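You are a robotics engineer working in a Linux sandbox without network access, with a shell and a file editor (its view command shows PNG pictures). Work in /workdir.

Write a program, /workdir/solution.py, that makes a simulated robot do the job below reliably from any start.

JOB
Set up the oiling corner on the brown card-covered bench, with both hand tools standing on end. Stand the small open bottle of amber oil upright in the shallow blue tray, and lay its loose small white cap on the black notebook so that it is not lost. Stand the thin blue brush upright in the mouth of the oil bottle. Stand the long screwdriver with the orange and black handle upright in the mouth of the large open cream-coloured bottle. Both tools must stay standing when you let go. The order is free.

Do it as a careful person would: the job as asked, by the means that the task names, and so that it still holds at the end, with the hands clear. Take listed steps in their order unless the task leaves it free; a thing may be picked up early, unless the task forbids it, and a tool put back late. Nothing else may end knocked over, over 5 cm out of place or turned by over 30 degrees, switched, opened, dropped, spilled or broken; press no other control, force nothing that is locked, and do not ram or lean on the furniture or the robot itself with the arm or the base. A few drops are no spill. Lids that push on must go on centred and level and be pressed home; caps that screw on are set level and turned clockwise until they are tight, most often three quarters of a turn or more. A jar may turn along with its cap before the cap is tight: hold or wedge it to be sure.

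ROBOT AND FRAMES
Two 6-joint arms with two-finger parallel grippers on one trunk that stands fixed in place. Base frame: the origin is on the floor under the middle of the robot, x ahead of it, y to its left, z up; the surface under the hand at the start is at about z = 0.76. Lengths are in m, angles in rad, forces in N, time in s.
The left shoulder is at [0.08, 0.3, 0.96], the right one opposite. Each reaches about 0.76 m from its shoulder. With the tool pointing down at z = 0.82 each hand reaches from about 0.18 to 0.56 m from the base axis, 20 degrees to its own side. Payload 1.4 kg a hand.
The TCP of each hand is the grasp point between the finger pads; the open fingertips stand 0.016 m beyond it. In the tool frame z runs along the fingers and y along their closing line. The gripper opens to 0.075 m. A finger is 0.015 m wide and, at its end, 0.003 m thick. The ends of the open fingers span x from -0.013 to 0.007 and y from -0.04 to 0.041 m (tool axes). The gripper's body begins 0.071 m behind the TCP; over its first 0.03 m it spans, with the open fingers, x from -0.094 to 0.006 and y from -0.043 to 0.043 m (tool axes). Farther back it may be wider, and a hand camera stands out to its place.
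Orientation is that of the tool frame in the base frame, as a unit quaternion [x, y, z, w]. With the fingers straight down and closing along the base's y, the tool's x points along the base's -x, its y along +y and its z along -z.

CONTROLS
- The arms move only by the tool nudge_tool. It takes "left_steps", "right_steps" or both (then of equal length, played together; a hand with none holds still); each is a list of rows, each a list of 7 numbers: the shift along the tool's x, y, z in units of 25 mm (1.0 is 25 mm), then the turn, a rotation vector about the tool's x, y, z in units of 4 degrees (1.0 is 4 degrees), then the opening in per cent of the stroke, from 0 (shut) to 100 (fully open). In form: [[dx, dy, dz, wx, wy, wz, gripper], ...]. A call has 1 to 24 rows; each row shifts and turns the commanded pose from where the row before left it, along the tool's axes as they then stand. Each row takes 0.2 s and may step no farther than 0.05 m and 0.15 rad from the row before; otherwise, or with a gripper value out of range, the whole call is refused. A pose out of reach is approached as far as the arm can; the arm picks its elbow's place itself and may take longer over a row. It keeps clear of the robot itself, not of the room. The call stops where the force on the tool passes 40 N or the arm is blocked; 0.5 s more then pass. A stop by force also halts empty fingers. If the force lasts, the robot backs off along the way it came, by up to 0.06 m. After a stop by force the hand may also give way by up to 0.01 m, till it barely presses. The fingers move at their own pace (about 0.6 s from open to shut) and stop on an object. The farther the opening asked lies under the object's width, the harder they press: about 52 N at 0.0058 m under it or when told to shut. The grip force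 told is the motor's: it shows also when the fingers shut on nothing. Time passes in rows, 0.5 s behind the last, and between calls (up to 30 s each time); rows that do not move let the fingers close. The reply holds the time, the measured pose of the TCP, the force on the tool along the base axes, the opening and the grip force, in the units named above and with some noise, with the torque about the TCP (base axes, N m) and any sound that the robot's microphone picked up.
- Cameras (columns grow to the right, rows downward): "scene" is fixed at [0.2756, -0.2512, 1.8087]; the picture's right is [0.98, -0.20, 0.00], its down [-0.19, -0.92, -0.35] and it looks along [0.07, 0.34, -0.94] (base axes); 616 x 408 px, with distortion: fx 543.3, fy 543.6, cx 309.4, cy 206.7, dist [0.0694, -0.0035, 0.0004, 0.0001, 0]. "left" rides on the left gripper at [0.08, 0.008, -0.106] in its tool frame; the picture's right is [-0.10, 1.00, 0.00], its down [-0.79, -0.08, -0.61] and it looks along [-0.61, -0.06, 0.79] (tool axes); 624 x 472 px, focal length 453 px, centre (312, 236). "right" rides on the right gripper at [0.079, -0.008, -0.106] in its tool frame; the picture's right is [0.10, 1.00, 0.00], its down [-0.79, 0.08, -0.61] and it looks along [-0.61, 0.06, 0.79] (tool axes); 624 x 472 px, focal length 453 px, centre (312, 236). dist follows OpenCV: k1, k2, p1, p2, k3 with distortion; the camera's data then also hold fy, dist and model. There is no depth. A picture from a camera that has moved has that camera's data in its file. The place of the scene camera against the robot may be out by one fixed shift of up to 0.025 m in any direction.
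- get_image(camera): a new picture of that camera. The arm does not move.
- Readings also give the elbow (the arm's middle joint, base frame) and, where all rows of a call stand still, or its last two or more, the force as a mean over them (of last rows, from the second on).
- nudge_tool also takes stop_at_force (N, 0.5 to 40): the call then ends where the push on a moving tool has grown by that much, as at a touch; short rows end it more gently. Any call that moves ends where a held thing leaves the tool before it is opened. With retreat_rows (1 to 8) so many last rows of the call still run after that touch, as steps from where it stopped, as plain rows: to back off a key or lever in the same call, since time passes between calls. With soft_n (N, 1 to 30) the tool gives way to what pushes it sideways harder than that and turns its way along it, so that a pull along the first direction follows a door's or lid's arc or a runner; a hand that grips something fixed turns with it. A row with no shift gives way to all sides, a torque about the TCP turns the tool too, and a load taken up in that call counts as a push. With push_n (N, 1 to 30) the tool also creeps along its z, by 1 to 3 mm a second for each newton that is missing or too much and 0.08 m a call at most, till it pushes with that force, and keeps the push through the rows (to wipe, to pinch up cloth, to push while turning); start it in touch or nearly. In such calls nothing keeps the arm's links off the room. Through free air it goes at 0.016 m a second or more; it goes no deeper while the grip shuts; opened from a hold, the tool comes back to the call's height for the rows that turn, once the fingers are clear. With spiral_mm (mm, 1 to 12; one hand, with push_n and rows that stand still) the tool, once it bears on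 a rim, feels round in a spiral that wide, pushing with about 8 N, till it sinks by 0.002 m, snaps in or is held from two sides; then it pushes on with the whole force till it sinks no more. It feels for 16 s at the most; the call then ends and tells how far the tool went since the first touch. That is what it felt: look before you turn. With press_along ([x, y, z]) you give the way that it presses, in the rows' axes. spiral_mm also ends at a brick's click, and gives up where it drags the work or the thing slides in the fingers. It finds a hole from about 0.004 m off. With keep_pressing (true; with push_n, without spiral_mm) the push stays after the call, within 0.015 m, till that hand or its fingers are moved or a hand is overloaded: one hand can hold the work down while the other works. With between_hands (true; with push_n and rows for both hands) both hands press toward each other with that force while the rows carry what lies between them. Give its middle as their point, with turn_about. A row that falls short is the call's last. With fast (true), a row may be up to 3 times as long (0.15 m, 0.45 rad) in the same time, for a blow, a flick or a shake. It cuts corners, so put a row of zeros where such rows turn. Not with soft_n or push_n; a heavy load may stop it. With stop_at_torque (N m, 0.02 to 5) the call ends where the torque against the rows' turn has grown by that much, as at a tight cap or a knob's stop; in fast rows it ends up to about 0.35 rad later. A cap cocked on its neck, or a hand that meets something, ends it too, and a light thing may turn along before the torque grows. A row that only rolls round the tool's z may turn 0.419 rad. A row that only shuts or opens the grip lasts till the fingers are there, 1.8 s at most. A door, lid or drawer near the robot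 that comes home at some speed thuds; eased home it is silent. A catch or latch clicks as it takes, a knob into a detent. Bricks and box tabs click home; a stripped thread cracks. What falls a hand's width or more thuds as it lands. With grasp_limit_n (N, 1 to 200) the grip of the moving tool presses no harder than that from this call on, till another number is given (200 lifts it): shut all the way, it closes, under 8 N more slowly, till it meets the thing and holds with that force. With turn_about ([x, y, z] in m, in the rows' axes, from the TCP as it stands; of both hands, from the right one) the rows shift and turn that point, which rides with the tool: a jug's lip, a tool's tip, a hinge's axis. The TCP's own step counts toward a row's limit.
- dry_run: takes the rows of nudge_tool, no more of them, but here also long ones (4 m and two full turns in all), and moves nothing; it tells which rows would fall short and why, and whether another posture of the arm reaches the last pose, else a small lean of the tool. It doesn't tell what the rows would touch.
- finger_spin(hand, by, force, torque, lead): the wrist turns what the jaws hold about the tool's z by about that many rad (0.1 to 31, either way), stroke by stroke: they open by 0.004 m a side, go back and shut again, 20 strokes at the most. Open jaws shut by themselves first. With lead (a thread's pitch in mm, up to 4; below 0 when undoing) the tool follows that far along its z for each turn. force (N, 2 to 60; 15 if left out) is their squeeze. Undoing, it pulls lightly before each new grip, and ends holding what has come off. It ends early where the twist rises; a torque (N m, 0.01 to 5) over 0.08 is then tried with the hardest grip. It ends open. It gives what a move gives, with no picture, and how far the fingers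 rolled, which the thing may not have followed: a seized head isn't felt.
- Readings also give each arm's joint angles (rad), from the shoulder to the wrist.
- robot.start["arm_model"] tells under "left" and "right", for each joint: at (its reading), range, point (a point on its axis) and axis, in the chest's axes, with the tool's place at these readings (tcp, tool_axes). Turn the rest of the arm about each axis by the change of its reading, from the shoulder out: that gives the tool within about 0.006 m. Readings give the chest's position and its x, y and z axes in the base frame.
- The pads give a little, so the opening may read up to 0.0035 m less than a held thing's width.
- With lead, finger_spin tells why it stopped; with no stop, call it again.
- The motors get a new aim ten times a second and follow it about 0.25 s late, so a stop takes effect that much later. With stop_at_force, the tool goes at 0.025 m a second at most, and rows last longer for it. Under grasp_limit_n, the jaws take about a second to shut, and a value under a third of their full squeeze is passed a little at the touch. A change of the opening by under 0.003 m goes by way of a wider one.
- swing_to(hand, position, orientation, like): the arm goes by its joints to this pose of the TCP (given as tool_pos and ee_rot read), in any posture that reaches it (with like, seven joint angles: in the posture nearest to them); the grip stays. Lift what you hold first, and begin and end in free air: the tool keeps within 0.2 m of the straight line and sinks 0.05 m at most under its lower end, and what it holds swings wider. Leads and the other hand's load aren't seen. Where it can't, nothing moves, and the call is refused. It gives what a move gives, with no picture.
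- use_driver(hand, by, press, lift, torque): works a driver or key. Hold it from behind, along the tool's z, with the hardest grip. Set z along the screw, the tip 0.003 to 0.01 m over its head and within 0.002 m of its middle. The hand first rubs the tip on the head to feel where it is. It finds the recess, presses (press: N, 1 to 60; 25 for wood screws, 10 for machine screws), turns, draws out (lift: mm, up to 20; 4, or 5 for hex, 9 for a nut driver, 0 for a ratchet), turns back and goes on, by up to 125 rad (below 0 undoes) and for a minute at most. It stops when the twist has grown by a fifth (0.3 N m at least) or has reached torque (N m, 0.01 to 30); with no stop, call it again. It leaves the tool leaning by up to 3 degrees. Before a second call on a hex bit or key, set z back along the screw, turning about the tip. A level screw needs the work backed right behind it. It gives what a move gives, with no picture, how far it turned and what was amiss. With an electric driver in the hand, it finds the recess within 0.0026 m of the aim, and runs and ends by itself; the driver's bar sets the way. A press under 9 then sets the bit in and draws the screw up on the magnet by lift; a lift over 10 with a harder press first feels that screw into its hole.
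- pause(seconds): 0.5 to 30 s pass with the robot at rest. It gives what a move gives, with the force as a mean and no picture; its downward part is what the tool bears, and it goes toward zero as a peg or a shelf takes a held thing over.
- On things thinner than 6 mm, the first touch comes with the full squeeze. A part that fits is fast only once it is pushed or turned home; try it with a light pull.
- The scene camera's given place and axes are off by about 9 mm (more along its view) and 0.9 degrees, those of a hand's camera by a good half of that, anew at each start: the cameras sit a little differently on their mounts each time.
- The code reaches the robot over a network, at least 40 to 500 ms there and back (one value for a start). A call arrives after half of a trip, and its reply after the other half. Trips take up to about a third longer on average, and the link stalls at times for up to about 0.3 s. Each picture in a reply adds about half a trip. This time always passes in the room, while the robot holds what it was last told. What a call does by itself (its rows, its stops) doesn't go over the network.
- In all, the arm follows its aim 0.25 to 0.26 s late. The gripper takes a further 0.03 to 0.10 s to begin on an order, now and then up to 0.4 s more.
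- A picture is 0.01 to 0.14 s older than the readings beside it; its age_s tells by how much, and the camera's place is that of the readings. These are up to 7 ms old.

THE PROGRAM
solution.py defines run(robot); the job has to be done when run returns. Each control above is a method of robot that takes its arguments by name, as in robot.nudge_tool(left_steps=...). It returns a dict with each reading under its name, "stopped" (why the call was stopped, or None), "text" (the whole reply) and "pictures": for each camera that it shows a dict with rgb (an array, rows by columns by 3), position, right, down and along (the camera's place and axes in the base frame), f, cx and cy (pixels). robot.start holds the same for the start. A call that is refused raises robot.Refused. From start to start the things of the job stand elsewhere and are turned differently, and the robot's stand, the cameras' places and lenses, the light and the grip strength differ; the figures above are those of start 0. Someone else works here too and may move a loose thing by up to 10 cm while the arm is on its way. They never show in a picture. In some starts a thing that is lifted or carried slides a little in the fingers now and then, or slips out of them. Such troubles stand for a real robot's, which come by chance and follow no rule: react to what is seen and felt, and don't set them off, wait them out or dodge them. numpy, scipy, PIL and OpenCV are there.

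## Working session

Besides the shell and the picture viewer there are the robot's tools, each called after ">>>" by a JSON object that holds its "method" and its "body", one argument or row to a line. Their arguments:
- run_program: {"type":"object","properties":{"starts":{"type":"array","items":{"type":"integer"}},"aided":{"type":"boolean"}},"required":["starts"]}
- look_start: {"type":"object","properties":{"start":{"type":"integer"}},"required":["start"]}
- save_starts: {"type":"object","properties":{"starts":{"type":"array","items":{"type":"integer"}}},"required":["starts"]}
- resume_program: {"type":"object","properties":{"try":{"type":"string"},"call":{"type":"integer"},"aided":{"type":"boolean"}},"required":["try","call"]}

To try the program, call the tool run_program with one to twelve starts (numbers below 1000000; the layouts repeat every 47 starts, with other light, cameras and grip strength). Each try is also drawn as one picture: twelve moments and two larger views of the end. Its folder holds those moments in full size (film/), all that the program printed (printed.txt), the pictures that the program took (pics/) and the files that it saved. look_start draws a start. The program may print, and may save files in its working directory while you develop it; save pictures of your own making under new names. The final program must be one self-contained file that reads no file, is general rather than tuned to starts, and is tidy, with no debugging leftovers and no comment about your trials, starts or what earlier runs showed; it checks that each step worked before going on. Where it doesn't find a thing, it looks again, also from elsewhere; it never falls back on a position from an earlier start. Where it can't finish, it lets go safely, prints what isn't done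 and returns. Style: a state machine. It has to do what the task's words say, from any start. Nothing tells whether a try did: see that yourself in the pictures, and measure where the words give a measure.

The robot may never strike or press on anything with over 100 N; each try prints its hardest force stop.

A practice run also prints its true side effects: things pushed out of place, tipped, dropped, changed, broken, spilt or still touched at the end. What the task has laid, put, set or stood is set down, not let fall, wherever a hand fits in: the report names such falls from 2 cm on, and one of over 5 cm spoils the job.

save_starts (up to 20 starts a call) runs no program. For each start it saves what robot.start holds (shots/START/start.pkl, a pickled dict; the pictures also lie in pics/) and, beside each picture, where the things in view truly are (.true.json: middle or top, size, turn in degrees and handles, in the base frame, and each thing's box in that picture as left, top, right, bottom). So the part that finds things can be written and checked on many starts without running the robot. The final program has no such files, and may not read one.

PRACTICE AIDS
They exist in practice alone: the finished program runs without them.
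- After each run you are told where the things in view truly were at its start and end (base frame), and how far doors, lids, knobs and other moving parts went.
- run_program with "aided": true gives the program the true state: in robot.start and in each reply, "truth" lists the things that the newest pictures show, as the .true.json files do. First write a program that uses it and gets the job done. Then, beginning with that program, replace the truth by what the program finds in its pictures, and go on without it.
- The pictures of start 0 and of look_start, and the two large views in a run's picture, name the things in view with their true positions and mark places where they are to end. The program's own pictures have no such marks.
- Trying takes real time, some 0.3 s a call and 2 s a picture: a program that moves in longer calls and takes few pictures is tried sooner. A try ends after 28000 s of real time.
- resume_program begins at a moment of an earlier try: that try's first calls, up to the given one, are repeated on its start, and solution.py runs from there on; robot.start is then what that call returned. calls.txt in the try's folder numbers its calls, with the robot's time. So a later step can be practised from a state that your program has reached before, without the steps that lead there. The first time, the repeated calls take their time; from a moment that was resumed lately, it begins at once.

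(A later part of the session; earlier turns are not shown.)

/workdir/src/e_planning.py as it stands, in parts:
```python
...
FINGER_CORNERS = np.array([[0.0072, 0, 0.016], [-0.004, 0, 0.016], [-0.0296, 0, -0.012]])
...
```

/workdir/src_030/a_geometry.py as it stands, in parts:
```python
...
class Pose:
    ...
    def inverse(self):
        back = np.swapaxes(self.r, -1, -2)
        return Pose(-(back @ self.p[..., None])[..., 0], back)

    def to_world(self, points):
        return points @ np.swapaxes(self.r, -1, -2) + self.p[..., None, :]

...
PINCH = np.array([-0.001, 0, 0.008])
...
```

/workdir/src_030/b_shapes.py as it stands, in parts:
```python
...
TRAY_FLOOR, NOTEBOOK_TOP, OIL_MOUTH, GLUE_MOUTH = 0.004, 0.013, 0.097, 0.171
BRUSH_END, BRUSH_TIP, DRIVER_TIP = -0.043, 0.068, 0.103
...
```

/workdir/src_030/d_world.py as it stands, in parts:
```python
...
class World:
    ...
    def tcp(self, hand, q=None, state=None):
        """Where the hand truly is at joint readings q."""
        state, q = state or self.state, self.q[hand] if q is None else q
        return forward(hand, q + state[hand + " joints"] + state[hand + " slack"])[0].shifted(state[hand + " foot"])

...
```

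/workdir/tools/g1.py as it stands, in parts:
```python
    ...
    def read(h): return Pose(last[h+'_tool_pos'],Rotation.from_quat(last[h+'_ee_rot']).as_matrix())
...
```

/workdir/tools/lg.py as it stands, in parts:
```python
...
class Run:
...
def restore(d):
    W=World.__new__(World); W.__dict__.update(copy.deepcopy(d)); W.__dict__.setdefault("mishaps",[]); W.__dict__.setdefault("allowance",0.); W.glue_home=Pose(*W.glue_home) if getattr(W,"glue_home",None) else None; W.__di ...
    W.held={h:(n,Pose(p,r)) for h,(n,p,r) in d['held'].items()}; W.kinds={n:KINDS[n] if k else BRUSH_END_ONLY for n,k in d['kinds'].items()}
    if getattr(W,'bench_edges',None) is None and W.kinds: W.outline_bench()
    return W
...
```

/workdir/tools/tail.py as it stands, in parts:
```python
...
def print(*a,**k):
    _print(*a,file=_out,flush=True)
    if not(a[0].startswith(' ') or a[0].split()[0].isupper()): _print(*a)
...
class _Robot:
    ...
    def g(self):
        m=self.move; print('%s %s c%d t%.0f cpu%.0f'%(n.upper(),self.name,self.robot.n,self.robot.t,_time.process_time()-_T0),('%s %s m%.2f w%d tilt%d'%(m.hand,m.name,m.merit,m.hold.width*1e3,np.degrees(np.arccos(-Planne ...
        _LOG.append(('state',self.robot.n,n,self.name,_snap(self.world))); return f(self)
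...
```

```bash
cd /workdir; cat src/e_planning.py src/f_motion.py
```

```text
# ---------------------------------------------------------------- planning

AZIMUTHS = np.radians(np.arange(0, 360, 7.5))
FINGER_CORNERS = np.array([[0.0072, 0, 0.016], [-0.004, 0, 0.016], [-0.0296, 0, -0.012]])
APPROACH = 0.06
EASY = 1.1
BRUSH_DROP = 0.006
NOSE_DOWN = spin(1, np.pi / 2)

# Where the fingertips go on each thing (along its axis, and for a tool how far past it), its width there,
# the opening to come with, the squeeze, and how little that hold is liked.
Hold = collections.namedtuple("Hold", "along past width opening squeeze dislike")
HOLDS = {
    "cap": [Hold(0.003, 0, 0.028, 0.056, 20, 0)],
    "oil": [Hold(0.036, 0, 0.052, STROKE, 30, 0), Hold(0.085, 0, 0.022, 0.05, 30, 0.3)],
    "glue": [Hold(0.149, 0, 0.027, 0.06, 50, 0)],
    "brush": [Hold(along, 0.0045, 0.009, 0.034, 200, 0) for along in (BRUSH_END + 0.011, 0.005, 0.03)],
    "screwdriver": [Hold(-0.05, 0.0125, 0.032, 0.058, 200, 0)],
}

# Moving a thing to a goal: the hand takes it with grip number choice of that hold, coming from the side of away.
Move = collections.namedtuple("Move", "merit hand name hold choice away goal end")


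def other(hand):
    return "left" if hand == "right" else "right"


def cheapest(routes, tries):
    return min(itertools.islice(routes, tries), key=lambda route: route[0], default=(0, None))[1]


def grips(name, pose, hold):
    """TCP poses that hold a thing, and how little each is liked."""
    if name in TOOLS:
        axis, standing = pose.r[:, 0], pose.r[2, 0] < -0.7
        across = unit(np.cross(np.cross(axis, [1, 0, 0] if standing else -UP), axis))
        rolls = AZIMUTHS[::2] if standing else [0.0] if name == "brush" else [0.0, -0.15, 0.15, -0.3, 0.3]
        roll, slant, sign = (a.ravel()[:, None] for a in np.meshgrid(rolls, np.radians(np.arange(45, 131, 5)), [1, -1]))
        inward = across * np.cos(roll) + np.cross(axis, across) * np.sin(roll)
        z, x = axis * np.cos(slant) + inward * np.sin(slant), sign * (axis * np.sin(slant) - inward * np.cos(slant))
        r, point = np.stack([x, np.cross(z, x), z], -1), pose.p + axis * hold.along
        askew = np.abs(roll[:, 0]) * (not standing)
        dislike, past = 1.5 * askew + 0.25 * np.abs(slant[:, 0] - 1.4), hold.past - 0.35 * hold.opening * askew
    else:
        # The cream bottle's neck is oval: the fingers turn the bottle unless they close across its narrow side.
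        yaw = np.arctan2(pose.r[1, 0], pose.r[0, 0])
        azimuths, skews = ([yaw, yaw + np.pi], [0, -0.13, 0.13, -0.26, 0.26]) if name == "glue" else (AZIMUTHS, [0])
        azimuth, skew, tilt = (a.ravel() for a in np.meshgrid(azimuths, skews, np.radians(np.arange(-60, 91, 10))))
        r, point, inward = spin(2, azimuth + skew) @ spin(1, np.pi - tilt), pose.p + UP * hold.along, -UP[None]
        dislike, past = 0.15 * np.abs(tilt - 0.3) + 4 * np.abs(skew), hold.past
    deepest = (Pose(np.zeros(3), r).to_world(FINGER_CORNERS - PINCH) * inward[:, None]).sum(-1).max(-1)
    return Pose(point - r @ PINCH + inward * (past - deepest)[:, None], r), dislike + hold.dislike


def turned_all_round(points, r):
    return Pose(np.repeat(points, len(AZIMUTHS), 0), np.tile(spin(2, AZIMUTHS) @ r, (len(points), 1, 1)))


class Goal:
    """Where a thing may be let go: poses relative to its support, and from how high it is lowered there."""

    def __init__(self, support, poses, drop, dislike=0.0, on_end=False):
        self.support, self.poses, self.drop, self.dislike, self.on_end = support, poses, drop, dislike, on_end

    def placed(self, world):
        return self.poses if self.support is None else world[self.support] @ self.poses


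def goal_in(support, spots, height, r, drop):
    poses = turned_all_round(np.c_[spots, np.full(len(spots), height)], r)
    return Goal(support, poses, drop, 8 * norm(poses.p[:, :2]), r is NOSE_DOWN)


GOALS = {
    "cap": goal_in("notebook", [(0, 0), (0.03, 0), (-0.03, 0), (0, 0.05), (0, -0.05)], NOTEBOOK_TOP, np.eye(3), 0.035),
    "oil": goal_in("tray", [(0, 0), (0.015, 0), (-0.015, 0)], TRAY_FLOOR, np.eye(3), 0.035),
    "brush": goal_in("oil", [(0, 0)], 0.004 + BRUSH_DROP + BRUSH_TIP, NOSE_DOWN, OIL_MOUTH + 0.008),
    "screwdriver": goal_in("glue", [(0, 0)], GLUE_MOUTH - 0.002, NOSE_DOWN, DRIVER_TIP + 0.02),
}
# A screwdriver that leans in its bottle is only raised off the rim and turned upright about its collar.
RESEAT = goal_in("glue", [(0, 0)], GLUE_MOUTH - 0.002, NOSE_DOWN, 0.011)


class Planner:
    """Finds grips, places, viewpoints and routes for one hand, in the world as it is known now."""

    def __init__(self, world, hand, reserved=NO_BALLS):
        self.world, self.hand, self.reserved = world, hand, reserved
        self.random = np.random.default_rng(len(world.cards) + int(1e4 * norm(world.q[hand])))

    def obstacles(self, without=()):
        margin = self.world.margins[self.hand] - self.world.allowance
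        return self.world.obstacles(without, [other(self.hand)], self.reserved, margin=margin)

    def gap(self, q, balls, obstacles, close=False):
        """The arm's least distance from anything. In close work the fingers need less, and may touch the bench."""
        middles, radii = self.world.arm_balls(self.hand, q, balls)
        heights = middles[..., 2] - BENCH
        heights[..., :TIP_BALLS * close] = 1
        gaps = np.minimum(obstacles.distance(middles), heights) - radii
        gaps[..., :ALL_FINGER_BALLS * close] *= 2.5
        return gaps.min(-1)

    def ease(self, tcps, ways, opening, obstacles):
        """How freely the hand moves from each TCP pose along its way: up to 1, below 0 if it can't."""
        ease, ways = np.ones(len(tcps.p)), np.broadcast_to(ways, tcps.p.shape)
        for share in np.linspace(0, 1, 2 + int(norm(ways).max(initial=0) / 0.035)):
            k = np.flatnonzero(ease > 0)
            q = self.world.joints_for(self.hand, tcps[k].shifted(share * ways[k]))
            ease[k] = np.minimum(ease[k], (joint_room(q) - 0.03) / 0.15)
            k, q = k[ease[k] > 0], q[ease[k] > 0]
            ease[k] = np.minimum(ease[k], (self.gap(q, hand_balls(opening), obstacles, True) - 0.003) / 0.015)
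        return ease

    def awkwardness(self, tcps):
        """How little TCP poses are liked for being far out, or for being like one in which a step has failed."""
        far = np.maximum(norm((tcps.p - arm_foot(self.hand))[:, :2]) - 0.45, 0)
        unlike = [norm(tcps.p - tcp.p) / 0.15 + norm((tcps.r - tcp.r).reshape(-1, 9)) / 0.8
                  for hand, tcp in self.world.mishaps if hand == self.hand]
        return far + 0.3 * sum(np.exp(-distance ** 2) for distance in unlike)

    def way_out(self, tcps, opening, obstacles, upward):
        """The easier of the ways between each TCP pose and free air: its ease, and the way."""
        ways = APPROACH * np.array([unit(UP * share - tcps.r[..., 2] * (1 - share)) for share in upward])
        eases = np.array([self.ease(tcps, way, opening, obstacles) - 0.02 * k for k, way in enumerate(ways)])
        return eases.max(0), ways[eases.argmax(0), np.arange(len(tcps.p))]

    def ease_of_placing(self, name, hold, tcps, goal):
        obstacles = self.obstacles([name])
        ease = self.ease(tcps, UP * goal.drop, hold.width, obstacles)
        k = np.flatnonzero(ease > 0)
        ease[k] = np.minimum(ease[k], self.way_back(name, hold, tcps[k], goal)[0])
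        return ease

    def way_back(self, name, hold, tcps, goal):
        upward = (0, 0.3) if name == "screwdriver" and goal.on_end else (0, 0.5, 1)
        return self.way_out(tcps, hold.opening, self.obstacles([name]), upward)

    def moves(self, name, goal):
        """The ways to take a thing such that it can be let go at the goal."""
        pose, found = self.world[name], []
        for hold in HOLDS[name][:1] if goal.on_end else HOLDS[name]:
            tcps, dislike = grips(name, pose, hold)
            dislike = dislike + self.awkwardness(tcps)
            ease, aways = self.way_out(tcps, hold.opening, self.obstacles(), (0, 0.5, 1))
            ease = np.minimum(ease, self.ease(tcps, self.lift(name, goal), hold.width, self.obstacles([name])))
            for k in np.argsort(dislike - ease)[:60]:
                if ease[k] > 0:
                    merits = self.merits(name, hold, tcps[k].inverse() @ pose, goal, tcps[k], ease[k]) - dislike[k]
                    if merits.max() > -np.inf:
                        found.append(Move(merits.max(), self.hand, name, hold, k, aways[k], goal, merits.argmax()))
        return found

    def grip_pose(self, move):
        return grips(move.name, self.world[move.name], move.hold)[0][move.choice]

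    def route_to_take(self, move):
        q = self.world.joints_for(self.hand, self.grip_pose(move).shifted(move.away))
        return self.free_route(q, hand_balls(move.hold.opening))

    def routed_merit(self, move):
        """A move's merit in view of its routes; minus infinity if it has none."""
        if self.route_to_take(move) is None:
            return -np.inf
        pose = self.world[move.name]
        grip, lifted = self.grip_pose(move).inverse() @ pose, pose.shifted(self.lift(move.name, move.goal))
        return move.merit - self.drawback(move, grip, self.carrying_route(move, grip, lifted, 1 + (move.name == "oil")))

    def drawback(self, move, grip, route):
        """How little a carrying route is liked: the open oil bottle would spill if it fell from high up."""
        if route is None:
            return np.inf
        height = (self.world.tcp(self.hand, route) @ grip).p[:, 2].max() - BENCH
        return 15 * max(height - 0.095, 0) * (move.name == "oil")

    def merits(self, name, hold, grip, goal, origin, limit=1.0):
        """How good each pose of the goal is for a hand with this grip that comes from the origin."""
        tcps = goal.placed(self.world) @ grip.inverse()
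        ease = self.ease_of_placing(name, hold, tcps, goal)
        travel = norm(self.world.joints_for(self.hand, tcps) - self.world.joints_for(self.hand, origin))
        merits = 1.5 * np.minimum(ease, limit) + 0.25 * (ease + limit) - (0.6 if goal is RESEAT else 0.06) * travel
        return np.where(ease > 0, merits - goal.dislike - self.awkwardness(tcps), -np.inf)

    def lift(self, name, goal):
        """How a thing is raised before it is carried off: straight up, or along its axis out of a bottle."""
        if name in TOOLS and self.world.free(name):
            return -goal.drop * self.world[name].r[:, 0]
        return UP * (0.04 if name in TOOLS else 0.025)

    def routes(self, start, end, balls, obstacles, joints=lambda way: way, scale=0.35, bends=2, risk=lambda way, q: 0):
        """Clear ways between two points of some space, bent through a few more: each one's cost and joint angles."""
        def way_through(vias, count):
            corners = np.concatenate([np.broadcast_to(start, vias[..., :1, :].shape), vias,
                                      np.broadcast_to(end, vias[..., :1, :].shape)], -2)
            at = np.linspace(0, bends + 1, count // (bends + 1) * (bends + 1) + 1)
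            return np.array([np.interp(at, range(bends + 2), row) for row in np.eye(bends + 2)]).T @ corners

        def least(q):
            """The gap that is needed, which is less only close to an end that is tight itself."""
            return np.minimum((end_gaps - 0.003 + 0.05 * norm(q[..., None, :] - ends)).min(-1), 0.014)

        def cost(vias, care=1.0):
            way = way_through(vias, 28)
            q = joints(way)
            steps, gaps = norm(np.diff(q, axis=-2)), self.gap(q, balls, obstacles)
            faults = 40 * ramp(gaps, 0.03, -0.17) + 60 * ramp(gaps, 0.02, -0.13)
            faults += 30 * np.maximum(0.1 - joint_room(q), 0) + care * risk(way, q)
            worst = np.maximum(least(q) - gaps, 0).max(-1)
            return (steps * (1 + faults[..., 1:] + faults[..., :-1]) + 3 * steps ** 2).sum(-1) + 600 * worst

        ends = joints(np.array([start, end]))
        end_gaps, room = self.gap(ends, balls, obstacles), min(joint_room(ends).min(), 0.04) - 0.01
        straight = np.linspace(start, end, bends + 2)[1:-1]
        for boldness, care in ((0, 1), (1, 1), (2, 1), (2.5, 1), (1, 0.4), (2, 0.1)):
            best, spread = straight[None], np.full(straight.shape, boldness) * scale
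            for _ in range(5 * bends - 1 if boldness else 0):
                tried = np.vstack([best, best.mean(0) + spread * self.random.standard_normal((90,) + straight.shape)])
                best = tried[np.argsort(cost(tried, care))[:10]]
                spread = 0.8 * best.std(0) + 0.25 * spread
            q = joints(way_through(best[0], 90))
            gaps = self.gap(q, balls, obstacles)
            roomy = boldness or gaps.min() > min(gaps[0], gaps[-1], 0.03) - 0.001 and np.median(gaps) > 0.025
            smooth = joint_room(q).min() > room and norm(np.diff(q, axis=0)).max() < 0.2
            if roomy and smooth and (gaps - least(q)).min() > -0.002:
                yield cost(best[0]), q

    def free_route(self, end, balls):
        return cheapest(self.routes(self.world.q[self.hand], end, balls, self.obstacles()), 1)

    def carrying_route(self, move, grip, start, tries=1):
        """A route for a held thing to above the move's end. A bottle stays upright, low and over the bench."""
        def joints_for(pose):
            return self.world.joints_for(self.hand, pose @ grip.inverse())

        def upright(way):
            return joints_for(Pose(way[..., :3], spin(2, way[..., 3]) @ start.r))

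        def risk_of_spilling(way, q):
            high = np.maximum(way[..., 2] - end.p[2], 0)
            return 9000 * high ** 3 + 150 * np.maximum(self.world.beyond_bench(way[..., :3]), 0)

        def risk_of_falling(way, q):
            return 2 * (forward(self.hand, q)[0].p[..., 2] - BENCH)

        balls = np.vstack([hand_balls(move.hold.width), self.world.load_balls(move.name, grip)])
        obstacles = self.obstacles([move.name])
        end = move.goal.placed(self.world)[move.end].shifted(UP * move.goal.drop)
        if move.goal is RESEAT:
            way = np.array([joints_for(start.moved(share * start.step_to(end))) for share in np.linspace(0, 1, 10)])
            gaps = self.gap(way, hand_balls(move.hold.width), obstacles, True)
            return way if min(joint_room(way).min(), gaps.min()) > 0 else None
        if move.name in ("oil", "glue"):
            return cheapest(self.routes(np.r_[start.p, 0], np.r_[end.p, start.step_to(end)[5]], balls, obstacles,
                                        upright, np.array([0.05, 0.05, 0.04, 0.3]), 3, risk_of_spilling), tries)
        return cheapest(self.routes(joints_for(start), joints_for(end), balls, obstacles, risk=risk_of_falling), tries)

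    def viewpoints(self, points, elevations, earlier=(), without=()):
        """Joint angles from which the hand's camera sees the points, best first, unlike the earlier (q, way) views."""
        count, middle, uniform = 36000, points.mean(0), self.random.uniform
        nearest = 0.14 + 3 * self.world.margins[self.hand]
        azimuth, distance = uniform(0, 2 * np.pi, count), nearest + (0.55 - nearest) * uniform(0, 1, count) ** 1.4
        elevation = uniform(elevations[0] - 0.15, elevations[1] + 0.15, count)
        r = spin(2, azimuth) @ spin(1, np.pi / 2 + elevation)
        aside = (spin(2, uniform(0, 2 * np.pi, count)) @ spin(1, uniform(-0.1, 0.1, count))
                 @ spin(0, uniform(-0.28, 0, count)))
        cameras = Pose(middle - r[..., 2] * distance[:, None], r @ aside)
        q = self.world.joints_for(self.hand, cameras @ self.world[self.hand + " mount"].inverse())
        local = cameras.to_local(points)
        u, v = np.abs(local[..., 0] / local[..., 2]), local[..., 1] / local[..., 2]
        in_sight = (v > -0.45) & ((u < 0.58) & (v < -0.18) | (u < 0.17) & (v < 0.33))
        k = np.flatnonzero((joint_room(q) > 0.08) & in_sight.all(-1))[:1800]
        gaps = self.gap(q[k], hand_balls(STROKE), self.obstacles())
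        k, gaps = k[gaps > 0.03], gaps[gaps > 0.03]
        hidden = self.world.obstacles(without, [other(self.hand)], walls=()).hide(cameras.p[k], points).mean(-1)
        merit = 5 * np.minimum(gaps, 0.06) - 4 * hidden - 3 * distance[k] - 0.1 * norm(q[k] - self.world.q[self.hand])
        merit += 3 * np.minimum(joint_room(q[k]), 0.2) - 5 * np.abs(elevation[k] - np.clip(elevation[k], *elevations))
        if earlier:
            merit += np.min([1.5 * np.minimum(norm(r[k, :, 2] - way), 0.9) + 0.3 * np.minimum(norm(q[k] - old), 2)
                             for old, way in earlier], 0)
        return [(merit[i], self.hand, q[k[i]], r[k[i], :, 2]) for i in np.argsort(-merit)[:4]]


def best_move(world, name, goal, least=-np.inf):
    """The best move of a thing by either hand for which there are routes, or None."""
    moves = sorted((move for hand in SIDE for move in Planner(world, hand).moves(name, goal)), key=lambda m: -m.merit)
    best = None
    for move in moves[:3] + moves[3:40:4]:
        merit = Planner(world, move.hand).routed_merit(move) if move.merit > least else least
        if merit > least:
            best, least = move._replace(merit=merit), merit
    return best


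def free_spots(world, name, points, attitudes, room):
    """Those poses on the bench, of these points and attitudes, at which a thing has so much room around it."""
    poses = Pose(np.repeat(points, len(attitudes), 0), np.tile(attitudes, (len(points), 1, 1)))
    poses.p[:, 2] = BENCH + KINDS[name].rest
    balls = KINDS[name].balls
    gaps = (world.obstacles([name]).distance(poses.to_world(balls[:, :3])) - balls[:, 3]).min(-1)
    return poses[gaps > room]


def spare_places(world, name):
    """Poses in which a thing can be put aside on the bench, nearest first."""
    x, y = np.meshgrid(np.arange(0.2, 0.75, 0.03), np.arange(-0.4, 0.4, 0.03))
    poses = free_spots(world, name, np.c_[x.ravel(), y.ravel(), 0 * x.ravel()], spin(2, AZIMUTHS[::3]), 0.015)
    poses = poses[world.beyond_bench(poses.to_world(KINDS[name].balls[:, :3])).max(-1) < 0]
    return poses[np.argsort(norm(poses.p - world[name].p))[:600]]


def places_near_home(world, distance):
    """Free poses for the cream bottle at some distance from where it belongs."""
    home = world.glue_home
    return free_spots(world, "glue", home.p + distance * spin(2, AZIMUTHS[::4])[..., 0], home.r[None], 0.006)


def returning_move(world):
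    """A move that brings the cream bottle back if it has come to stand too far from its place, or None."""
    if norm(world["glue"].p - world.glue_home.p) < 0.044:
        return None
    poses = places_near_home(world, 0.02)
    return best_move(world, "glue", Goal(None, poses, 0.025)) if len(poses.p) else None


def preparing_move(world, name, least):
    """A move after which a thing's own move has more than that merit: the tool is laid another way, or the cream
    bottle, unless a tool stands in it, is shifted by so little that it is still in its place."""
    options, best = [], None
    if name in TOOLS and not world.free(name):
        poses = spare_places(world, name)
        options += [(name, poses[k]) for k in np.random.default_rng(0).permutation(min(len(poses.p), 150))[:24]]
    if name != "cap" and "glue" in world.kinds and not world.free("screwdriver"):
        poses = places_near_home(world, 0.037)
        options += [("glue", poses[k]) for k in range(len(poses.p))]
    for helper, pose in options:
        then = best_move(world.imagine(helper, pose), name, GOALS[name], least)
        first = then and best_move(world, helper, Goal(None, pose[None], 0.025), least)
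        if first:
            best, least = first, min(first.merit, then.merit)
            if least > EASY + 0.3:
                break
    return best

# ------------------------------------------------------------------ motion

LAG = np.radians([0.15, 0.45, 0.35, 0.25, 0.3, 0.2])
# Metres a row: through free air, with a load, close to things, and where a touch is to come.
BRISK, LADEN, CLOSE, GENTLE = 0.035, 0.018, 0.012, 0.0035


class Trouble(Exception):
    """A step did not work."""


class Arms:
    """Moves the arms along joint paths, allowing for their friction, and checks that they get there."""

    def __init__(self, robot, world):
        self.robot, self.world, self.readings = robot, world, robot.start
        self.aim = dict(world.q)
        self.heading = {hand: np.zeros(6) for hand in SIDE}
        self.opening = {hand: STROKE for hand in SIDE}

    def nudge(self, hand, steps, **options):
        rows = np.c_[steps, np.full(len(steps), 100 * self.opening[hand] / STROKE)]
        try:
            reply = self.robot.nudge_tool(**{hand + "_steps": rows.tolist()}, **options)
        except self.robot.Refused as refusal:
            raise Trouble(f"a move was refused: {refusal}") from None
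        self.readings = reply
        self.world.follow(reply)
        if reply["stopped"]:
            self.aim[hand], self.heading[hand] = self.world.q[hand], np.zeros(6)
            raise Trouble(f"the {hand} arm stopped: {reply['stopped']}")

    def rest(self, hand):
        """Let the arm and its fingers come to rest."""
        self.nudge(hand, np.zeros((4, 6)))

    def relax(self, hand):
        """Command the arm to where it is, so that it presses on nothing and its aim is known again."""
        try:
            reply = self.robot.swing_to(hand=hand, position=list(self.readings[hand + "_tool_pos"]),
                                        orientation=list(self.readings[hand + "_ee_rot"]),
                                        like=list(self.readings[hand + "_joint angles"]))
        except self.robot.Refused:
            return
        self.aim[hand], self.heading[hand] = self.world.q[hand], np.zeros(6)
        self.world.follow(reply)

    def grip(self, hand, opening, squeeze=200):
        if opening != self.opening[hand]:
            self.opening[hand] = opening
            self.nudge(hand, np.zeros((1 if opening else 4, 6)), grasp_limit_n=squeeze)

    def travel(self, hand, path, pace=None):
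        """Follow a path of joint readings, at so many metres a row."""
        holding = hand in self.world.held
        pace = pace or (LADEN if holding else BRISK)
        path = np.vstack([self.world.q[hand], path])
        tcp, joint_steps = forward(hand, path)[0], np.abs(np.diff(path, axis=0))
        turns = Rotation.from_matrix((tcp[:-1].inverse() @ tcp[1:]).r).magnitude()
        rows = np.max([norm(np.diff(tcp.p, axis=0)), 0.3 * turns, 0.3 * joint_steps.max(1)], 0) / pace
        rows = np.r_[0, np.cumsum(rows + 1e-9)]
        speed = np.r_[0.4, np.ones(int(rows[-1])), 0.4] if rows[-1] > 1 else np.ones(1)
        points = np.array([np.interp(rows[-1] * np.cumsum(speed) / speed.sum(), rows, joint) for joint in path.T]).T
        offset, before = self.aim[hand] - path[0] - LAG * self.heading[hand], path[0]
        far_and_empty = rows[-1] * pace > 0.12 and not holding
        for part in np.array_split(points, -(-len(points) // (8 if holding else 24))):
            aims, width = [self.aim[hand]], self.world.width[hand]
            for point in part:
                offset = offset * (0.6 if far_and_empty else 1)
                turning = np.abs(point - before) > 0.0007
                self.heading[hand] = np.where(turning, np.sign(point - before), self.heading[hand])
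                aims.append(point + offset + LAG * self.heading[hand])
                before = point
            tcp, self.aim[hand] = forward(hand, np.array(aims))[0], aims[-1]
            steps = tcp[:-1].inverse() @ tcp[1:]
            self.nudge(hand, np.c_[steps.p / 0.025, Rotation.from_matrix(steps.r).as_rotvec() / np.radians(4)])
            if holding and (abs(self.world.width[hand] - width) > 0.006 or self.readings[hand + "_gripper_force"] < 5):
                raise Trouble(f"the {hand} hand's load has slipped")
            miss = forward(hand, self.world.q[hand])[0].step_to(forward(hand, before)[0])
            astray = norm(miss[:3]) > 0.025 or norm(miss[3:]) > 0.12
            if astray or far_and_empty and (norm(miss[:3]) > 0.012 or norm(miss[3:]) > 0.04):
                self.relax(hand)
                offset = 0 * offset
            if astray:
                raise Trouble(f"the {hand} arm did not get where it was sent")

    def glide(self, hand, tcp, pace=CLOSE):
        """Move the TCP straight to a pose."""
        now = self.world.tcp(hand)
        step = now.step_to(tcp)
        path = np.array([self.world.joints_for(hand, now.moved(step * share)) for share in np.linspace(0.1, 1, 10)])
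        if joint_room(path).min() < min(joint_room(self.world.q[hand]), 0) - 0.03:
            raise Trouble(f"the {hand} hand can't go there")
        self.travel(hand, path, pace)

    def miss(self, hand, tcp):
        step = self.world.tcp(hand).step_to(tcp)
        return max(norm(step[:3]), 0.1 * norm(step[3:]))

    def strain(self, hand):
        """How far the commanded TCP lies from the measured one."""
        return norm(forward(hand, self.aim[hand])[0].p - forward(hand, self.world.q[hand])[0].p)

    def settle(self, hand, tcp, tolerance, tries=6, pace=CLOSE):
        """Glide to a pose and correct what is left, but without pushing against something in the way."""
        for k in range(tries):
            if self.miss(hand, tcp) < tolerance or k and self.strain(hand) > 0.022:
                break
            self.glide(hand, tcp, pace)
        return self.miss(hand, tcp)
```

```bash
cd /workdir; cat src/b_shapes.py; sed -n 60,151p src/a_geometry.py
```

```text
# ------------------------------------------------------------------ things

def rounded(length, width, corner, z):
    """Points round a level rectangle with rounded corners."""
    angle = (np.arange(4)[:, None] + np.linspace(0, 1, 9)).ravel() * np.pi / 2
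    middles = np.repeat([[1, 1], [-1, 1], [-1, -1], [1, -1]], 9, 0) * [length / 2 - corner, width / 2 - corner]
    return np.c_[middles + corner * np.c_[np.cos(angle), np.sin(angle)], np.full(36, z)]


def discs(*rings):
    """Points round an upright body, given as (z, diameter) pairs."""
    return np.vstack([rounded(diameter, diameter, diameter / 2, z) for z, diameter in rings])


def rod(*rings):
    """Points round a body along x, given as (x, diameter) pairs."""
    return discs(*rings)[:, [2, 0, 1]]


def slab(*sections):
    """Corners of a body, given as (z, x from, x to, y from, y to) sections."""
    return np.array([[x, y, z] for z, x0, x1, y0, y1 in sections for x in (x0, x1) for y in (y0, y1)])


class Kind:
    """How a thing looks and how much room it takes, in its own frame.

    outlines: (points, tone, samples, grain). The points' convex hull shows as a patch of that tone, with details
        as fine as grain. Tone "all ..." has no edge there, "other" is any edge, "line" a thin bright line,
        "hole" an opening that looks dark from above.
    sure: the score from which a match counts.    rough: how far the outlines may be from the real ones.
    period: the turn after which it looks the same, 0 if it is round.
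    hollow: how far from the origin the first outline's tone may lie.
    blocks: (length, width, corner, top) of upright prisms.    balls: rows of x, y, z, radius.
    rest: the origin's height above what it lies on.    front: outlines count only above this z.
    """

    def __init__(self, label, outlines, sure, rough=0.0004, period=0.0, hollow=0.0, blocks=(), balls=NO_BALLS,
                 rest=0.0, front=-1.0):
        self.label, self.outlines, self.sure, self.rough = label, outlines, sure, rough
        self.period, self.hollow, self.rest, self.front = period, hollow, rest, front
        self.blocks, self.balls = blocks, np.array(balls)
        self.points = np.vstack([outline[0] for outline in outlines])
        self.middle = (self.points.min(0) + self.points.max(0)) / 2
        self.radius = norm(self.points[:, :2]).max()
        self.grain = min(outline[3] for outline in outlines)


TRAY_FLOOR, NOTEBOOK_TOP, OIL_MOUTH, GLUE_MOUTH = 0.004, 0.013, 0.097, 0.171
BRUSH_END, BRUSH_TIP, DRIVER_TIP = -0.043, 0.068, 0.103

KINDS = {
    "tray": Kind("blue tray", [
        (np.vstack([rounded(0.11, 0.075, 0.0088, z) for z in (0.0145, 0.013)] + [rounded(0.104, 0.068, 0.004, 0)]),
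         "slate", 60, 0.004)],
        0.6, period=np.pi, hollow=0.03, blocks=[(0.11, 0.075, 0.008, 0.016)]),
    "basket": Kind("basket", [(rounded(0.36, 0.28, 0.045, 0.104), "red", 48, 0.009)],
                   0.45, 0.004, np.pi, 0.14, [(0.36, 0.28, 0.04, 0.107)]),
    "notebook": Kind("notebook", [
        (np.vstack([rounded(0.153, 0.21, 0.002, z) for z in (0, 0.013)]), "black", 56, 0.007),
        (rounded(0.115, 0.17, 0.002, 0.013), "all black", 16, 0.007)],
        0.6, 0.0015, np.pi, 0.02, [(0.155, 0.21, 0.002, NOTEBOOK_TOP)]),
    "glue": Kind("cream bottle", [
        (rounded(0.031, 0.024, 0.009, GLUE_MOUTH), "hole", 32, 0.002),
        (np.vstack([rounded(0.088, 0.07, 0.02, z) for z in (0.006, 0.128)] + [discs((0.152, 0.036))]),
         "other", 40, 0.003),
        (rounded(0.07, 0.055, 0.02, 0.138), "all cream", 20, 0.003)],
        0.65, period=np.pi,
        blocks=[(0.088, 0.07, 0.02, 0.138), (0.062, 0.054, 0.025, 0.148), (0.039, 0.039, 0.0195, GLUE_MOUTH)],
        balls=[[x, 0, z, 0.041] for x in (-0.009, 0.009) for z in (0.036, 0.07, 0.105)] + [[0, 0, 0.15, 0.022]]),
    "oil": Kind("oil bottle", [
        (discs((0.05, 0.038)), "all amber", 20, 0.002),
        (discs((0.083, 0.025)), "line", 32, 0.002),
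        (discs((0, 0.046), (0.004, 0.052), (0.062, 0.052), (0.082, 0.028)), "amber", 36, 0.003)],
        0.4, hollow=0.015, blocks=[(0.052, 0.052, 0.026, 0.07), (0.028, 0.028, 0.014, OIL_MOUTH)],
        balls=[[0, 0, 0.024, 0.029], [0, 0, 0.05, 0.029], [0, 0, 0.082, 0.016]]),
    "cap": Kind("white cap", [
        (discs((0.014, 0.027), (0.012, 0.028), (0, 0.028)), "white", 28, 0.0025),
        (discs((0.014, 0.027)), "white", 18, 0.0025),
        (discs((0.014, 0.014)), "all white", 10, 0.0025)],
        0.58, blocks=[(0.028, 0.028, 0.014, 0.014)], balls=[[0, 0, 0.007, 0.014]]),
    "screwdriver": Kind("screwdriver", [
        (rod((-0.016, 0.014), (-0.006, 0.014)), "all orange", 12, 0.003),
        (rod((-0.097, 0.016), (-0.093, 0.018)), "all orange", 8, 0.003),
        (rod((-0.075, 0.016), (-0.035, 0.014)), "all black", 12, 0.003),
        (rod((-0.1015, 0.014), (-0.099, 0.023), (-0.094, 0.029), (-0.085, 0.0325), (-0.06, 0.0325), (-0.008, 0.0255),
             (-0.003, 0.023), (0, 0.017)), "handle", 60, 0.003),
        (rod((0.004, 0.0055), (DRIVER_TIP, 0.0055)), "other", 32, 0.0025)],
        0.58, 0.001, period=2 * np.pi, hollow=0.014, rest=0.015,
        balls=[[x, 0, 0, 0.017] for x in np.linspace(-0.086, -0.012, 6)]
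        + [[x, 0, 0, 0.005] for x in np.linspace(0.012, 0.098, 8)]),
    "brush": Kind("blue brush", [
        (rod((BRUSH_END, 0.009), (0.043, 0.009)), "blue", 64, 0.0025),
        (rod((0.047, 0.006), (BRUSH_TIP, 0.005)), "other", 16, 0.002),
        (rod((0.049, 0.001), (0.062, 0.001)), "all grey", 8, 0.002)],
        0.55, period=2 * np.pi, rest=0.0045, balls=[[x, 0, 0, 0.0055] for x in np.linspace(-0.039, 0.064, 10)]),
    "tape": Kind("tape roll", [
        (discs((0.044, 0.086)), "cream", 24, 0.004), (discs((0.044, 0.056)), "hole", 24, 0.004),
        (discs((0.044, 0.072)), "all cream", 12, 0.004)],
        0.55, 0.001, hollow=0.036, blocks=[(0.086, 0.086, 0.043, 0.044)]),
    "shoe": Kind("shoe", [
        (rounded(0.235, 0.1, 0.05, 0.025), "black", 48, 0.01),
        (rounded(0.18, 0.05, 0.025, 0.04), "all black", 16, 0.01)],
        0.55, 0.008, np.pi, 0.02, [(0.24, 0.105, 0.05, 0.07)]),
}
BRUSH_END_ONLY = Kind("blue brush", [(rod((BRUSH_END, 0.009), (BRUSH_END + 0.03, 0.009)), "blue", 32, 0.0025)],
                      0.5, 0.0008, balls=KINDS["brush"].balls)
FINGER_END = [(0.016, -0.004, 0.0072, 0.0, 0.0028), (-0.012, -0.0296, 0.0072, 0.0007, 0.0079)]
FINGERS = Kind("open fingers", [((slab(*FINGER_END) + [0, STROKE / 2, 0]) * [1, side, 1], "darker", 60, 0.001)
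                                for side in (-1, 1)], 0.85, 0.0002, front=-0.006)


def gripper_hulls(width):
    """Convex bodies, in the tool frame, that hide part of the hand's own picture."""
    finger = slab((0.018, -0.006, 0.009, -0.001, 0.004), (-0.012, -0.033, 0.009, -0.001, 0.01),
                  (-0.065, -0.09, 0.009, 0.002, 0.03))
    return [(finger + [0, width / 2, 0]) * [1, side, 1] for side in (-1, 1)] + [
        slab((-0.066, -0.09, 0.009, -0.05, 0.05), (-0.08, -0.09, 0.009, -0.05, 0.05))]

    def to_world(self, points):
        return points @ np.swapaxes(self.r, -1, -2) + self.p[..., None, :]

    def to_local(self, points):
        return (points - self.p[..., None, :]) @ self.r

    def shifted(self, shift):
        return Pose(self.p + shift, self.r)

    def moved(self, step):
        """Shifted by step[:3] and turned about its origin by step[3:], in base axes."""
        return Pose(self.p + step[:3], Rotation.from_rotvec(step[3:]).as_matrix() @ self.r)

    def step_to(self, other):
        return np.r_[other.p - self.p, Rotation.from_matrix(other.r @ self.r.T).as_rotvec()]


# -------------------------------------------------------------- kinematics

SIDE = {"left": 1.0, "right": -1.0}
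UPPER_ARM, FOREARM, FOREARM_BEND, WRIST, HAND, CRANK = 0.264, 0.2523, 0.2402, 0.0735, 0.1667, 0.044
JOINT_LOW = np.array([-1.6, -0.5, FOREARM_BEND + 0.38, -1.535, -1.42, -2.059])
JOINT_HIGH = np.array([1.6, 2.059, 3.054, 1.535, 1.42, 2.059])
STROKE = 0.075
PINCH = np.array([-0.001, 0, 0.008])


def arm_foot(hand):
    return np.array([0.06, 0.3 * SIDE[hand], 0.96])


def forward(hand, q):
    """The TCP's pose and the arm's shoulder, elbow and wrist frames at joint angles q."""
    yaw = spin(2, q[..., 0])
    shoulder = arm_foot(hand) + 0.02 * yaw[..., 0]
    elbow = shoulder + UPPER_ARM * (yaw @ spin(1, q[..., 1]))[..., 2]
    wrist = elbow + FOREARM * (yaw @ spin(1, q[..., 1] + q[..., 2] - FOREARM_BEND))[..., 2]
    pitch = yaw @ spin(1, q[..., 1:4].sum(-1))
    r = pitch @ spin(0, q[..., 4]) @ spin(2, q[..., 5])
    tcp = wrist + WRIST * pitch[..., 2] + HAND * r[..., 2] + CRANK * r[..., 0]
    return Pose(tcp, r), shoulder, elbow, Pose(wrist, pitch)


def backward(hand, tcp):
    """Joint angles for TCP poses; those out of reach come out beyond the joint limits."""
    d = tcp.p - HAND * tcp.r[..., 2] - CRANK * tcp.r[..., 0] - arm_foot(hand)
    yaw = np.arctan2(d[..., 1], d[..., 0])
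    m = spin(2, -yaw) @ tcp.r
    pitch = np.arctan2(m[..., 0, 2], m[..., 2, 2]) % (2 * np.pi)
    out = np.hypot(d[..., 0], d[..., 1]) - 0.02 - WRIST * np.sin(pitch)
    high = d[..., 2] - WRIST * np.cos(pitch)
    cosine = (out ** 2 + high ** 2 - UPPER_ARM ** 2 - FOREARM ** 2) / (2 * UPPER_ARM * FOREARM)
    bend = np.arccos(np.clip(cosine, -1, 1))
    lean = np.arctan2(out, high) - np.arctan2(FOREARM * np.sin(bend), UPPER_ARM + FOREARM * np.cos(bend))
    return np.stack([yaw, lean, bend + FOREARM_BEND, pitch - lean - bend - FOREARM_BEND,
                     np.arcsin(np.clip(-m[..., 1, 2], -1, 1)), np.arctan2(m[..., 1, 0], m[..., 1, 1])], -1)


def joint_room(q):
    """About how far the joints are from their limits, and from bringing the wrist over the arm's foot."""
    out = (0.02 + UPPER_ARM * np.sin(q[..., 1]) + FOREARM * np.sin(q[..., 1] + q[..., 2] - FOREARM_BEND)
           + WRIST * np.sin(q[..., 1:4].sum(-1)))
    return np.minimum(np.minimum(q - JOINT_LOW, JOINT_HIGH - q).min(-1), 4 * (out - 0.13))


# Balls that cover a finger (x, z, radius, how far the middle lies outside the gap) and the gripper's body.
FINGER_BALLS = np.array([[0.002, 0.010, 0.004, 0.001], [0.002, -0.003, 0.005, 0.002], [-0.011, -0.001, 0.004, 0.002],
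                         [0.000, -0.018, 0.007, 0.003], [-0.022, -0.014, 0.005, 0.003], [-0.002, -0.034, 0.009, 0.006],
                         [-0.036, -0.028, 0.007, 0.005], [-0.007, -0.054, 0.014, 0.011], [-0.032, -0.052, 0.014, 0.010],
                         [-0.056, -0.050, 0.012, 0.010], [-0.083, -0.066, 0.014, 0.012]])
BODY_BALLS = np.array([[x, y, -0.084, 0.017] for x in (-0.008, -0.044, -0.08) for y in (-0.028, 0, 0.028)]
                      + [[-0.044, 0, z, 0.033] for z in (-0.115, -0.145, -0.175)]
                      + [[x, 0, -0.121, 0.008] for x in (0.0, 0.02, 0.04, 0.06)] + [[0.088, 0, -0.121, 0.016]])
TIP_BALLS, ALL_FINGER_BALLS = 6, 2 * len(FINGER_BALLS)
NO_BALLS = np.zeros((0, 4))


def hand_balls(width):
    """Rows of x, y, z, radius in the tool frame; the first TIP_BALLS are the finger ends."""
    fingers = [[x, side * (width / 2 + out), z, radius] for x, z, radius, out in FINGER_BALLS for side in (-1, 1)]
    return np.vstack([fingers, BODY_BALLS])


def arm_balls(hand, q, tool_balls):
    """Middles and radii of the balls that cover the tool and the arm."""
    tcp, shoulder, elbow, wrist = forward(hand, q)
    joint = wrist.to_world(np.array([[-0.065, 0, WRIST], [-0.04, 0, WRIST / 2], [0, 0, 0]]))
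    links = [elbow + (wrist.p - elbow) * t for t in (0, 0.25, 0.5, 0.75)]
    links += [shoulder + (elbow - shoulder) * t for t in (0.4, 0.7)]
    middles = np.concatenate([tcp.to_world(tool_balls[:, :3]), joint, np.stack(links, -2)], -2)
    return middles, np.r_[tool_balls[:, 3], 0.04, 0.04, 0.045, 0.055, 0.05, 0.045, 0.04, 0.045, 0.045]
```

```bash
cd /workdir/tools; export OMP_NUM_THREADS=1 OPENBLAS_NUM_THREADS=1; cat > t_open.py <<'E'
exec(open('/workdir/tools/lg.py').read())
# openings reached at let_go; fingertip height over the oil's mouth
for d in sorted(x.split('/')[-1] for a in sys.argv[1:] for x in glob.glob("/workdir/runs/"+a+"*") if glob.glob(x+"/log.pkl")):
    try: R=Run(d)
    except Exception as e: print(d,'ERR',e); continue
    rep={e[1]:e for e in R.log if e[0]=='reply'}
    for s in R.S:
        if s[2]!='let_go': continue
        W=restore(s[4]); 
        if not W.held: continue
        h,(n,g)=list(W.held.items())[0]
        c=next((c for c in range(s[1]+1,s[1]+4) if c in rep and 'grasp_limit_n' in rep[c][2]),None)
        if c is None: continue
        want=rep[c][2][h+'_steps'][0][6]*.00075; got=rep[c][3][h+'_width']
        if n=='brush' and W['brush'].r[2,0]<-.7:
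            t=W.tcp(h); tips=t.to_world(FINGER_CORNERS); z=tips[:,2].min()-(W['oil'].p[2]+OIL_MOUTH)
            print(d,c,h,'brush slant %.0f'%np.degrees(np.arccos(-t.r[2,2])),'tip over mouth %.1f'%(z*1e3),'grip along %.1f'%((g.inverse().to_world(PINCH[None])[0,0]-BRUSH_END)*1e3),'got %.1f'%(got*1e3),'<<<<' if got<want-.004 else '')
        elif got<want-.004: print(d,c,n,'want %.1f got %.1f'%(want*1e3,got*1e3),'<<<<')
E
python t_open.py 024 025 026 027 028 029 030 031; python - <<'E'
exec(open('/workdir/tools/lg.py').read())
R=Run('031_start3008')
for e in R.log:
    if e[0]=='reply' and e[1] in(159,160): print(e[3]['text'])
E
```

```text
024_start31 166 left brush slant 53 tip over mouth 10.4 grip along 2.2 got 33.9 
024_start32 131 right brush slant 55 tip over mouth 5.3 grip along 6.8 got 34.6 
024_start33 165 right brush slant 75 tip over mouth 0.8 grip along 12.5 got 33.9 
024_start34 161 left brush slant 56 tip over mouth 2.5 grip along 8.7 got 33.6 
024_start35 125 right brush slant 54 tip over mouth 2.1 grip along 10.0 got 33.6 
024_start36 182 right brush slant 53 tip over mouth 1.2 grip along 11.8 got 34.6 
024_start37 161 right brush slant 61 tip over mouth -3.9 grip along 11.2 got 34.5 
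024_start38 130 right brush slant 55 tip over mouth 1.3 grip along 9.5 got 33.7 
025_start25 165 right brush slant 84 tip over mouth 3.5 grip along 11.0 got 33.7 
025_start32 135 right brush slant 56 tip over mouth 0.7 grip along 9.5 got 34.6 
025_start36 164 right brush slant 53 tip over mouth 0.6 grip along 12.0 got 34.6 
025_start37 148 right brush slant 54 tip over mouth 2.2 grip along 10.2 got 33.8 
026_start48 219 right brush slant 86 tip over mouth 12.5 grip along 2.8 got 33.9 
026_start50 132 right brush slant 82 tip over mouth 3.6 grip along 10.9 got 33.8 
026_start54 222 left brush slant 54 tip over mouth 1.2 grip along 14.2 got 34.6 
026_start56 214 right brush slant 53 tip over mouth 1.5 grip along 15.5 got 34.6 
026_start57 150 right brush slant 84 tip over mouth 5.3 grip along 8.6 got 33.8 
026_start61 163 left brush slant 55 tip over mouth -0.3 grip along 12.9 got 33.4 
026_start65 150 right brush slant 54 tip over mouth 10.0 grip along 2.0 got 33.6 
026_start70 162 right brush slant 54 tip over mouth -0.6 grip along 12.2 got 33.7 
027_start13 193 left brush slant 56 tip over mouth 4.2 grip along 8.3 got 33.9 
027_start14 168 left brush slant 54 tip over mouth -0.4 grip along 12.1 got 33.5 
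027_start48 54 cap want 56.0 got 45.8 <<<<
027_start48 175 left brush slant 56 tip over mouth 3.5 grip along 5.9 got 33.6 
027_start5 340 right brush slant 84 tip over mouth 5.2 grip along 9.4 got 33.9 
027_start5 572 right brush slant 50 tip over mouth 5.1 grip along 10.2 got 33.9 
027_start54 216 right brush slant 59 tip over mouth -0.9 grip along 10.5 got 34.6 
027_start56 217 right brush slant 59 tip over mouth -1.3 grip along 10.2 got 33.4 
027_start70 174 right brush slant 60 tip over mouth 2.8 grip along 7.9 got 33.7 
027_start75 130 left brush slant 55 tip over mouth 0.7 grip along 11.0 got 34.4 
028_start14 198 left brush slant 55 tip over mouth 5.2 grip along 7.2 got 33.5 
028_start16 227 left brush slant 56 tip over mouth 4.0 grip along 7.0 got 33.6 
028_start2 172 right brush slant 59 tip over mouth -1.5 grip along 14.3 got 33.6 
028_start5 188 right brush slant 85 tip over mouth 7.1 grip along 7.5 got 33.9 
028_start52 137 right brush slant 84 tip over mouth 7.1 grip along 7.2 got 33.9 
028_start68 173 right brush slant 53 tip over mouth 1.3 grip along 11.7 got 34.3 
028_start70 221 right brush slant 54 tip over mouth 1.2 grip along 10.8 got 33.5 
028_start9 186 right brush slant 52 tip over mouth 2.7 grip along 12.0 got 34.3 
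029_start1034 131 right brush slant 56 tip over mouth 3.8 grip along 8.9 got 33.8 
029_start1037 153 left brush slant 55 tip over mouth 0.4 grip along 10.9 got 34.3 
029_start1041 178 right brush slant 54 tip over mouth 2.2 grip along 9.5 got 33.4 
029_start1044 166 right brush slant 84 tip over mouth 5.7 grip along 9.3 got 33.8 
029_start1053 163 right brush slant 55 tip over mouth 5.3 grip along 6.1 got 33.7 
029_start1057 181 right brush slant 58 tip over mouth -1.1 grip along 11.2 got 33.8 
029_start1059 164 right brush slant 84 tip over mouth 4.9 grip along 10.1 got 33.9 
029_start1065 154 right brush slant 53 tip over mouth 2.4 grip along 11.2 got 33.7 
029_start1070 174 right brush slant 53 tip over mouth 2.2 grip along 11.0 got 33.7 
029_start1071 163 right brush slant 57 tip over mouth 1.0 grip along 9.0 got 33.5 
029_start1072 151 right brush slant 55 tip over mouth 1.0 grip along 10.0 got 33.8 
030_start1061 175 right brush slant 54 tip over mouth 1.5 grip along 11.6 got 34.5 
030_start2026 144 right brush slant 84 tip over mouth 5.9 grip along 8.4 got 33.9 
030_start2030 186 right brush slant 53 tip over mouth 0.5 grip along 11.4 got 34.5 
030_start2035 179 left brush slant 52 tip over mouth 3.2 grip along 9.8 got 33.7 
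030_start2044 214 right brush slant 54 tip over mouth 0.1 grip along 11.5 got 34.6 
030_start2049 139 left brush slant 53 tip over mouth -0.0 grip along 12.6 got 34.3 
030_start2051 130 right brush slant 62 tip over mouth -3.0 grip along 11.4 got 34.5 
031_start2040 162 right brush slant 54 tip over mouth 6.7 grip along 6.5 got 33.6 
031_start3008 159 right brush slant 53 tip over mouth -1.8 grip along 14.4 got 10.4 <<<<
031_start3008 238 left brush slant 45 tip over mouth 5.9 grip along 9.9 got 33.6 
031_start3008 283 left brush slant 60 tip over mouth 2.7 grip along 7.4 got 33.6 
031_start3008 404 left brush slant 55 tip over mouth 3.1 grip along 7.5 got 33.6 
031_start3009 193 right brush slant 55 tip over mouth 1.3 grip along 12.2 got 33.5 
031_start3012 145 right brush slant 76 tip over mouth 6.3 grip along 8.2 got 33.8 
031_start3013 292 right brush slant 78 tip over mouth 7.0 grip along 7.7 got 34.0 
031_start3022 164 left brush slant 56 tip over mouth 2.3 grip along 10.2 got 33.6 
031_start3032 145 right brush slant 54 tip over mouth 1.3 grip along 12.4 got 33.5 
031_start5 143 right brush slant 84 tip over mouth 7.4 grip along 10.3 got 33.9 
time: 313.3
left_tool_pos: [0.4682, 0.1545, 0.9656]
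left_ee_rot: [0.81, 0.464, -0.159, 0.322]
left_ft_force: [2.1, -0.4, -0.1]
left_mean force: [2.95, 0.2, -0.07]
left_wrist_torque: [-0.05, 0.06, 0.0]
left_width: 0.0748
left_gripper_force: 0.1
left_joint angles: [0.164, 0.379, 0.0, 1.51, 1.054, 0.859, -1.862]
left_elbow: [0.1759, 0.2808, 1.205]
right_tool_pos: [0.3966, 0.0238, 0.8784]
right_ee_rot: [0.887, -0.139, 0.438, 0.048]
right_ft_force: [-0.5, -2.5, 0.4]
right_mean force: [-0.56, -2.84, 0.91]
right_wrist_torque: [-0.05, -0.01, 0.02]
right_width: 0.0104
right_gripper_force: 0.0
right_joint angles: [1.107, 0.689, 0.0, 1.744, 0.461, 2.459, -1.843]
right_elbow: [0.1438, -0.132, 1.1641]
right joints allow a turn about the tool's z of: [4.014, -0.175]
chest position: [0.0001, -0.0, 0.9599]
chest axes: [[1.0, 0.0, 0.0], [0.0, 1.0, 0.0], [0.0, 0.0, 1.0]]
time: 315.8
left_tool_pos: [0.4682, 0.1545, 0.9657]
left_ee_rot: [0.81, 0.464, -0.159, 0.322]
left_ft_force: [2.5, -0.4, 1.0]
left_wrist_torque: [-0.05, 0.03, 0.01]
left_width: 0.0748
left_gripper_force: 0.0
left_joint angles: [0.164, 0.379, 0.0, 1.51, 1.054, 0.859, -1.862]
left_elbow: [0.1759, 0.2808, 1.205]
right_tool_pos: [0.3472, 0.0368, 0.9025]
right_ee_rot: [0.893, -0.138, 0.425, 0.057]
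right_ft_force: [2.0, 0.0, -3.3]
right_wrist_torque: [0.0, 0.04, 0.02]
right_width: 0.0104
right_gripper_force: 0.0
right_joint angles: [1.225, 0.653, 0.0, 1.665, 0.754, 2.454, -1.642]
right_elbow: [0.1209, -0.1301, 1.17]
right joints allow a turn about the tool's z of: [3.84, -0.349]
chest position: [0.0001, -0.0, 0.9599]
chest axes: [[1.0, 0.0, 0.0], [0.0, 1.0, 0.0], [0.0, 0.0, 1.0]]
```

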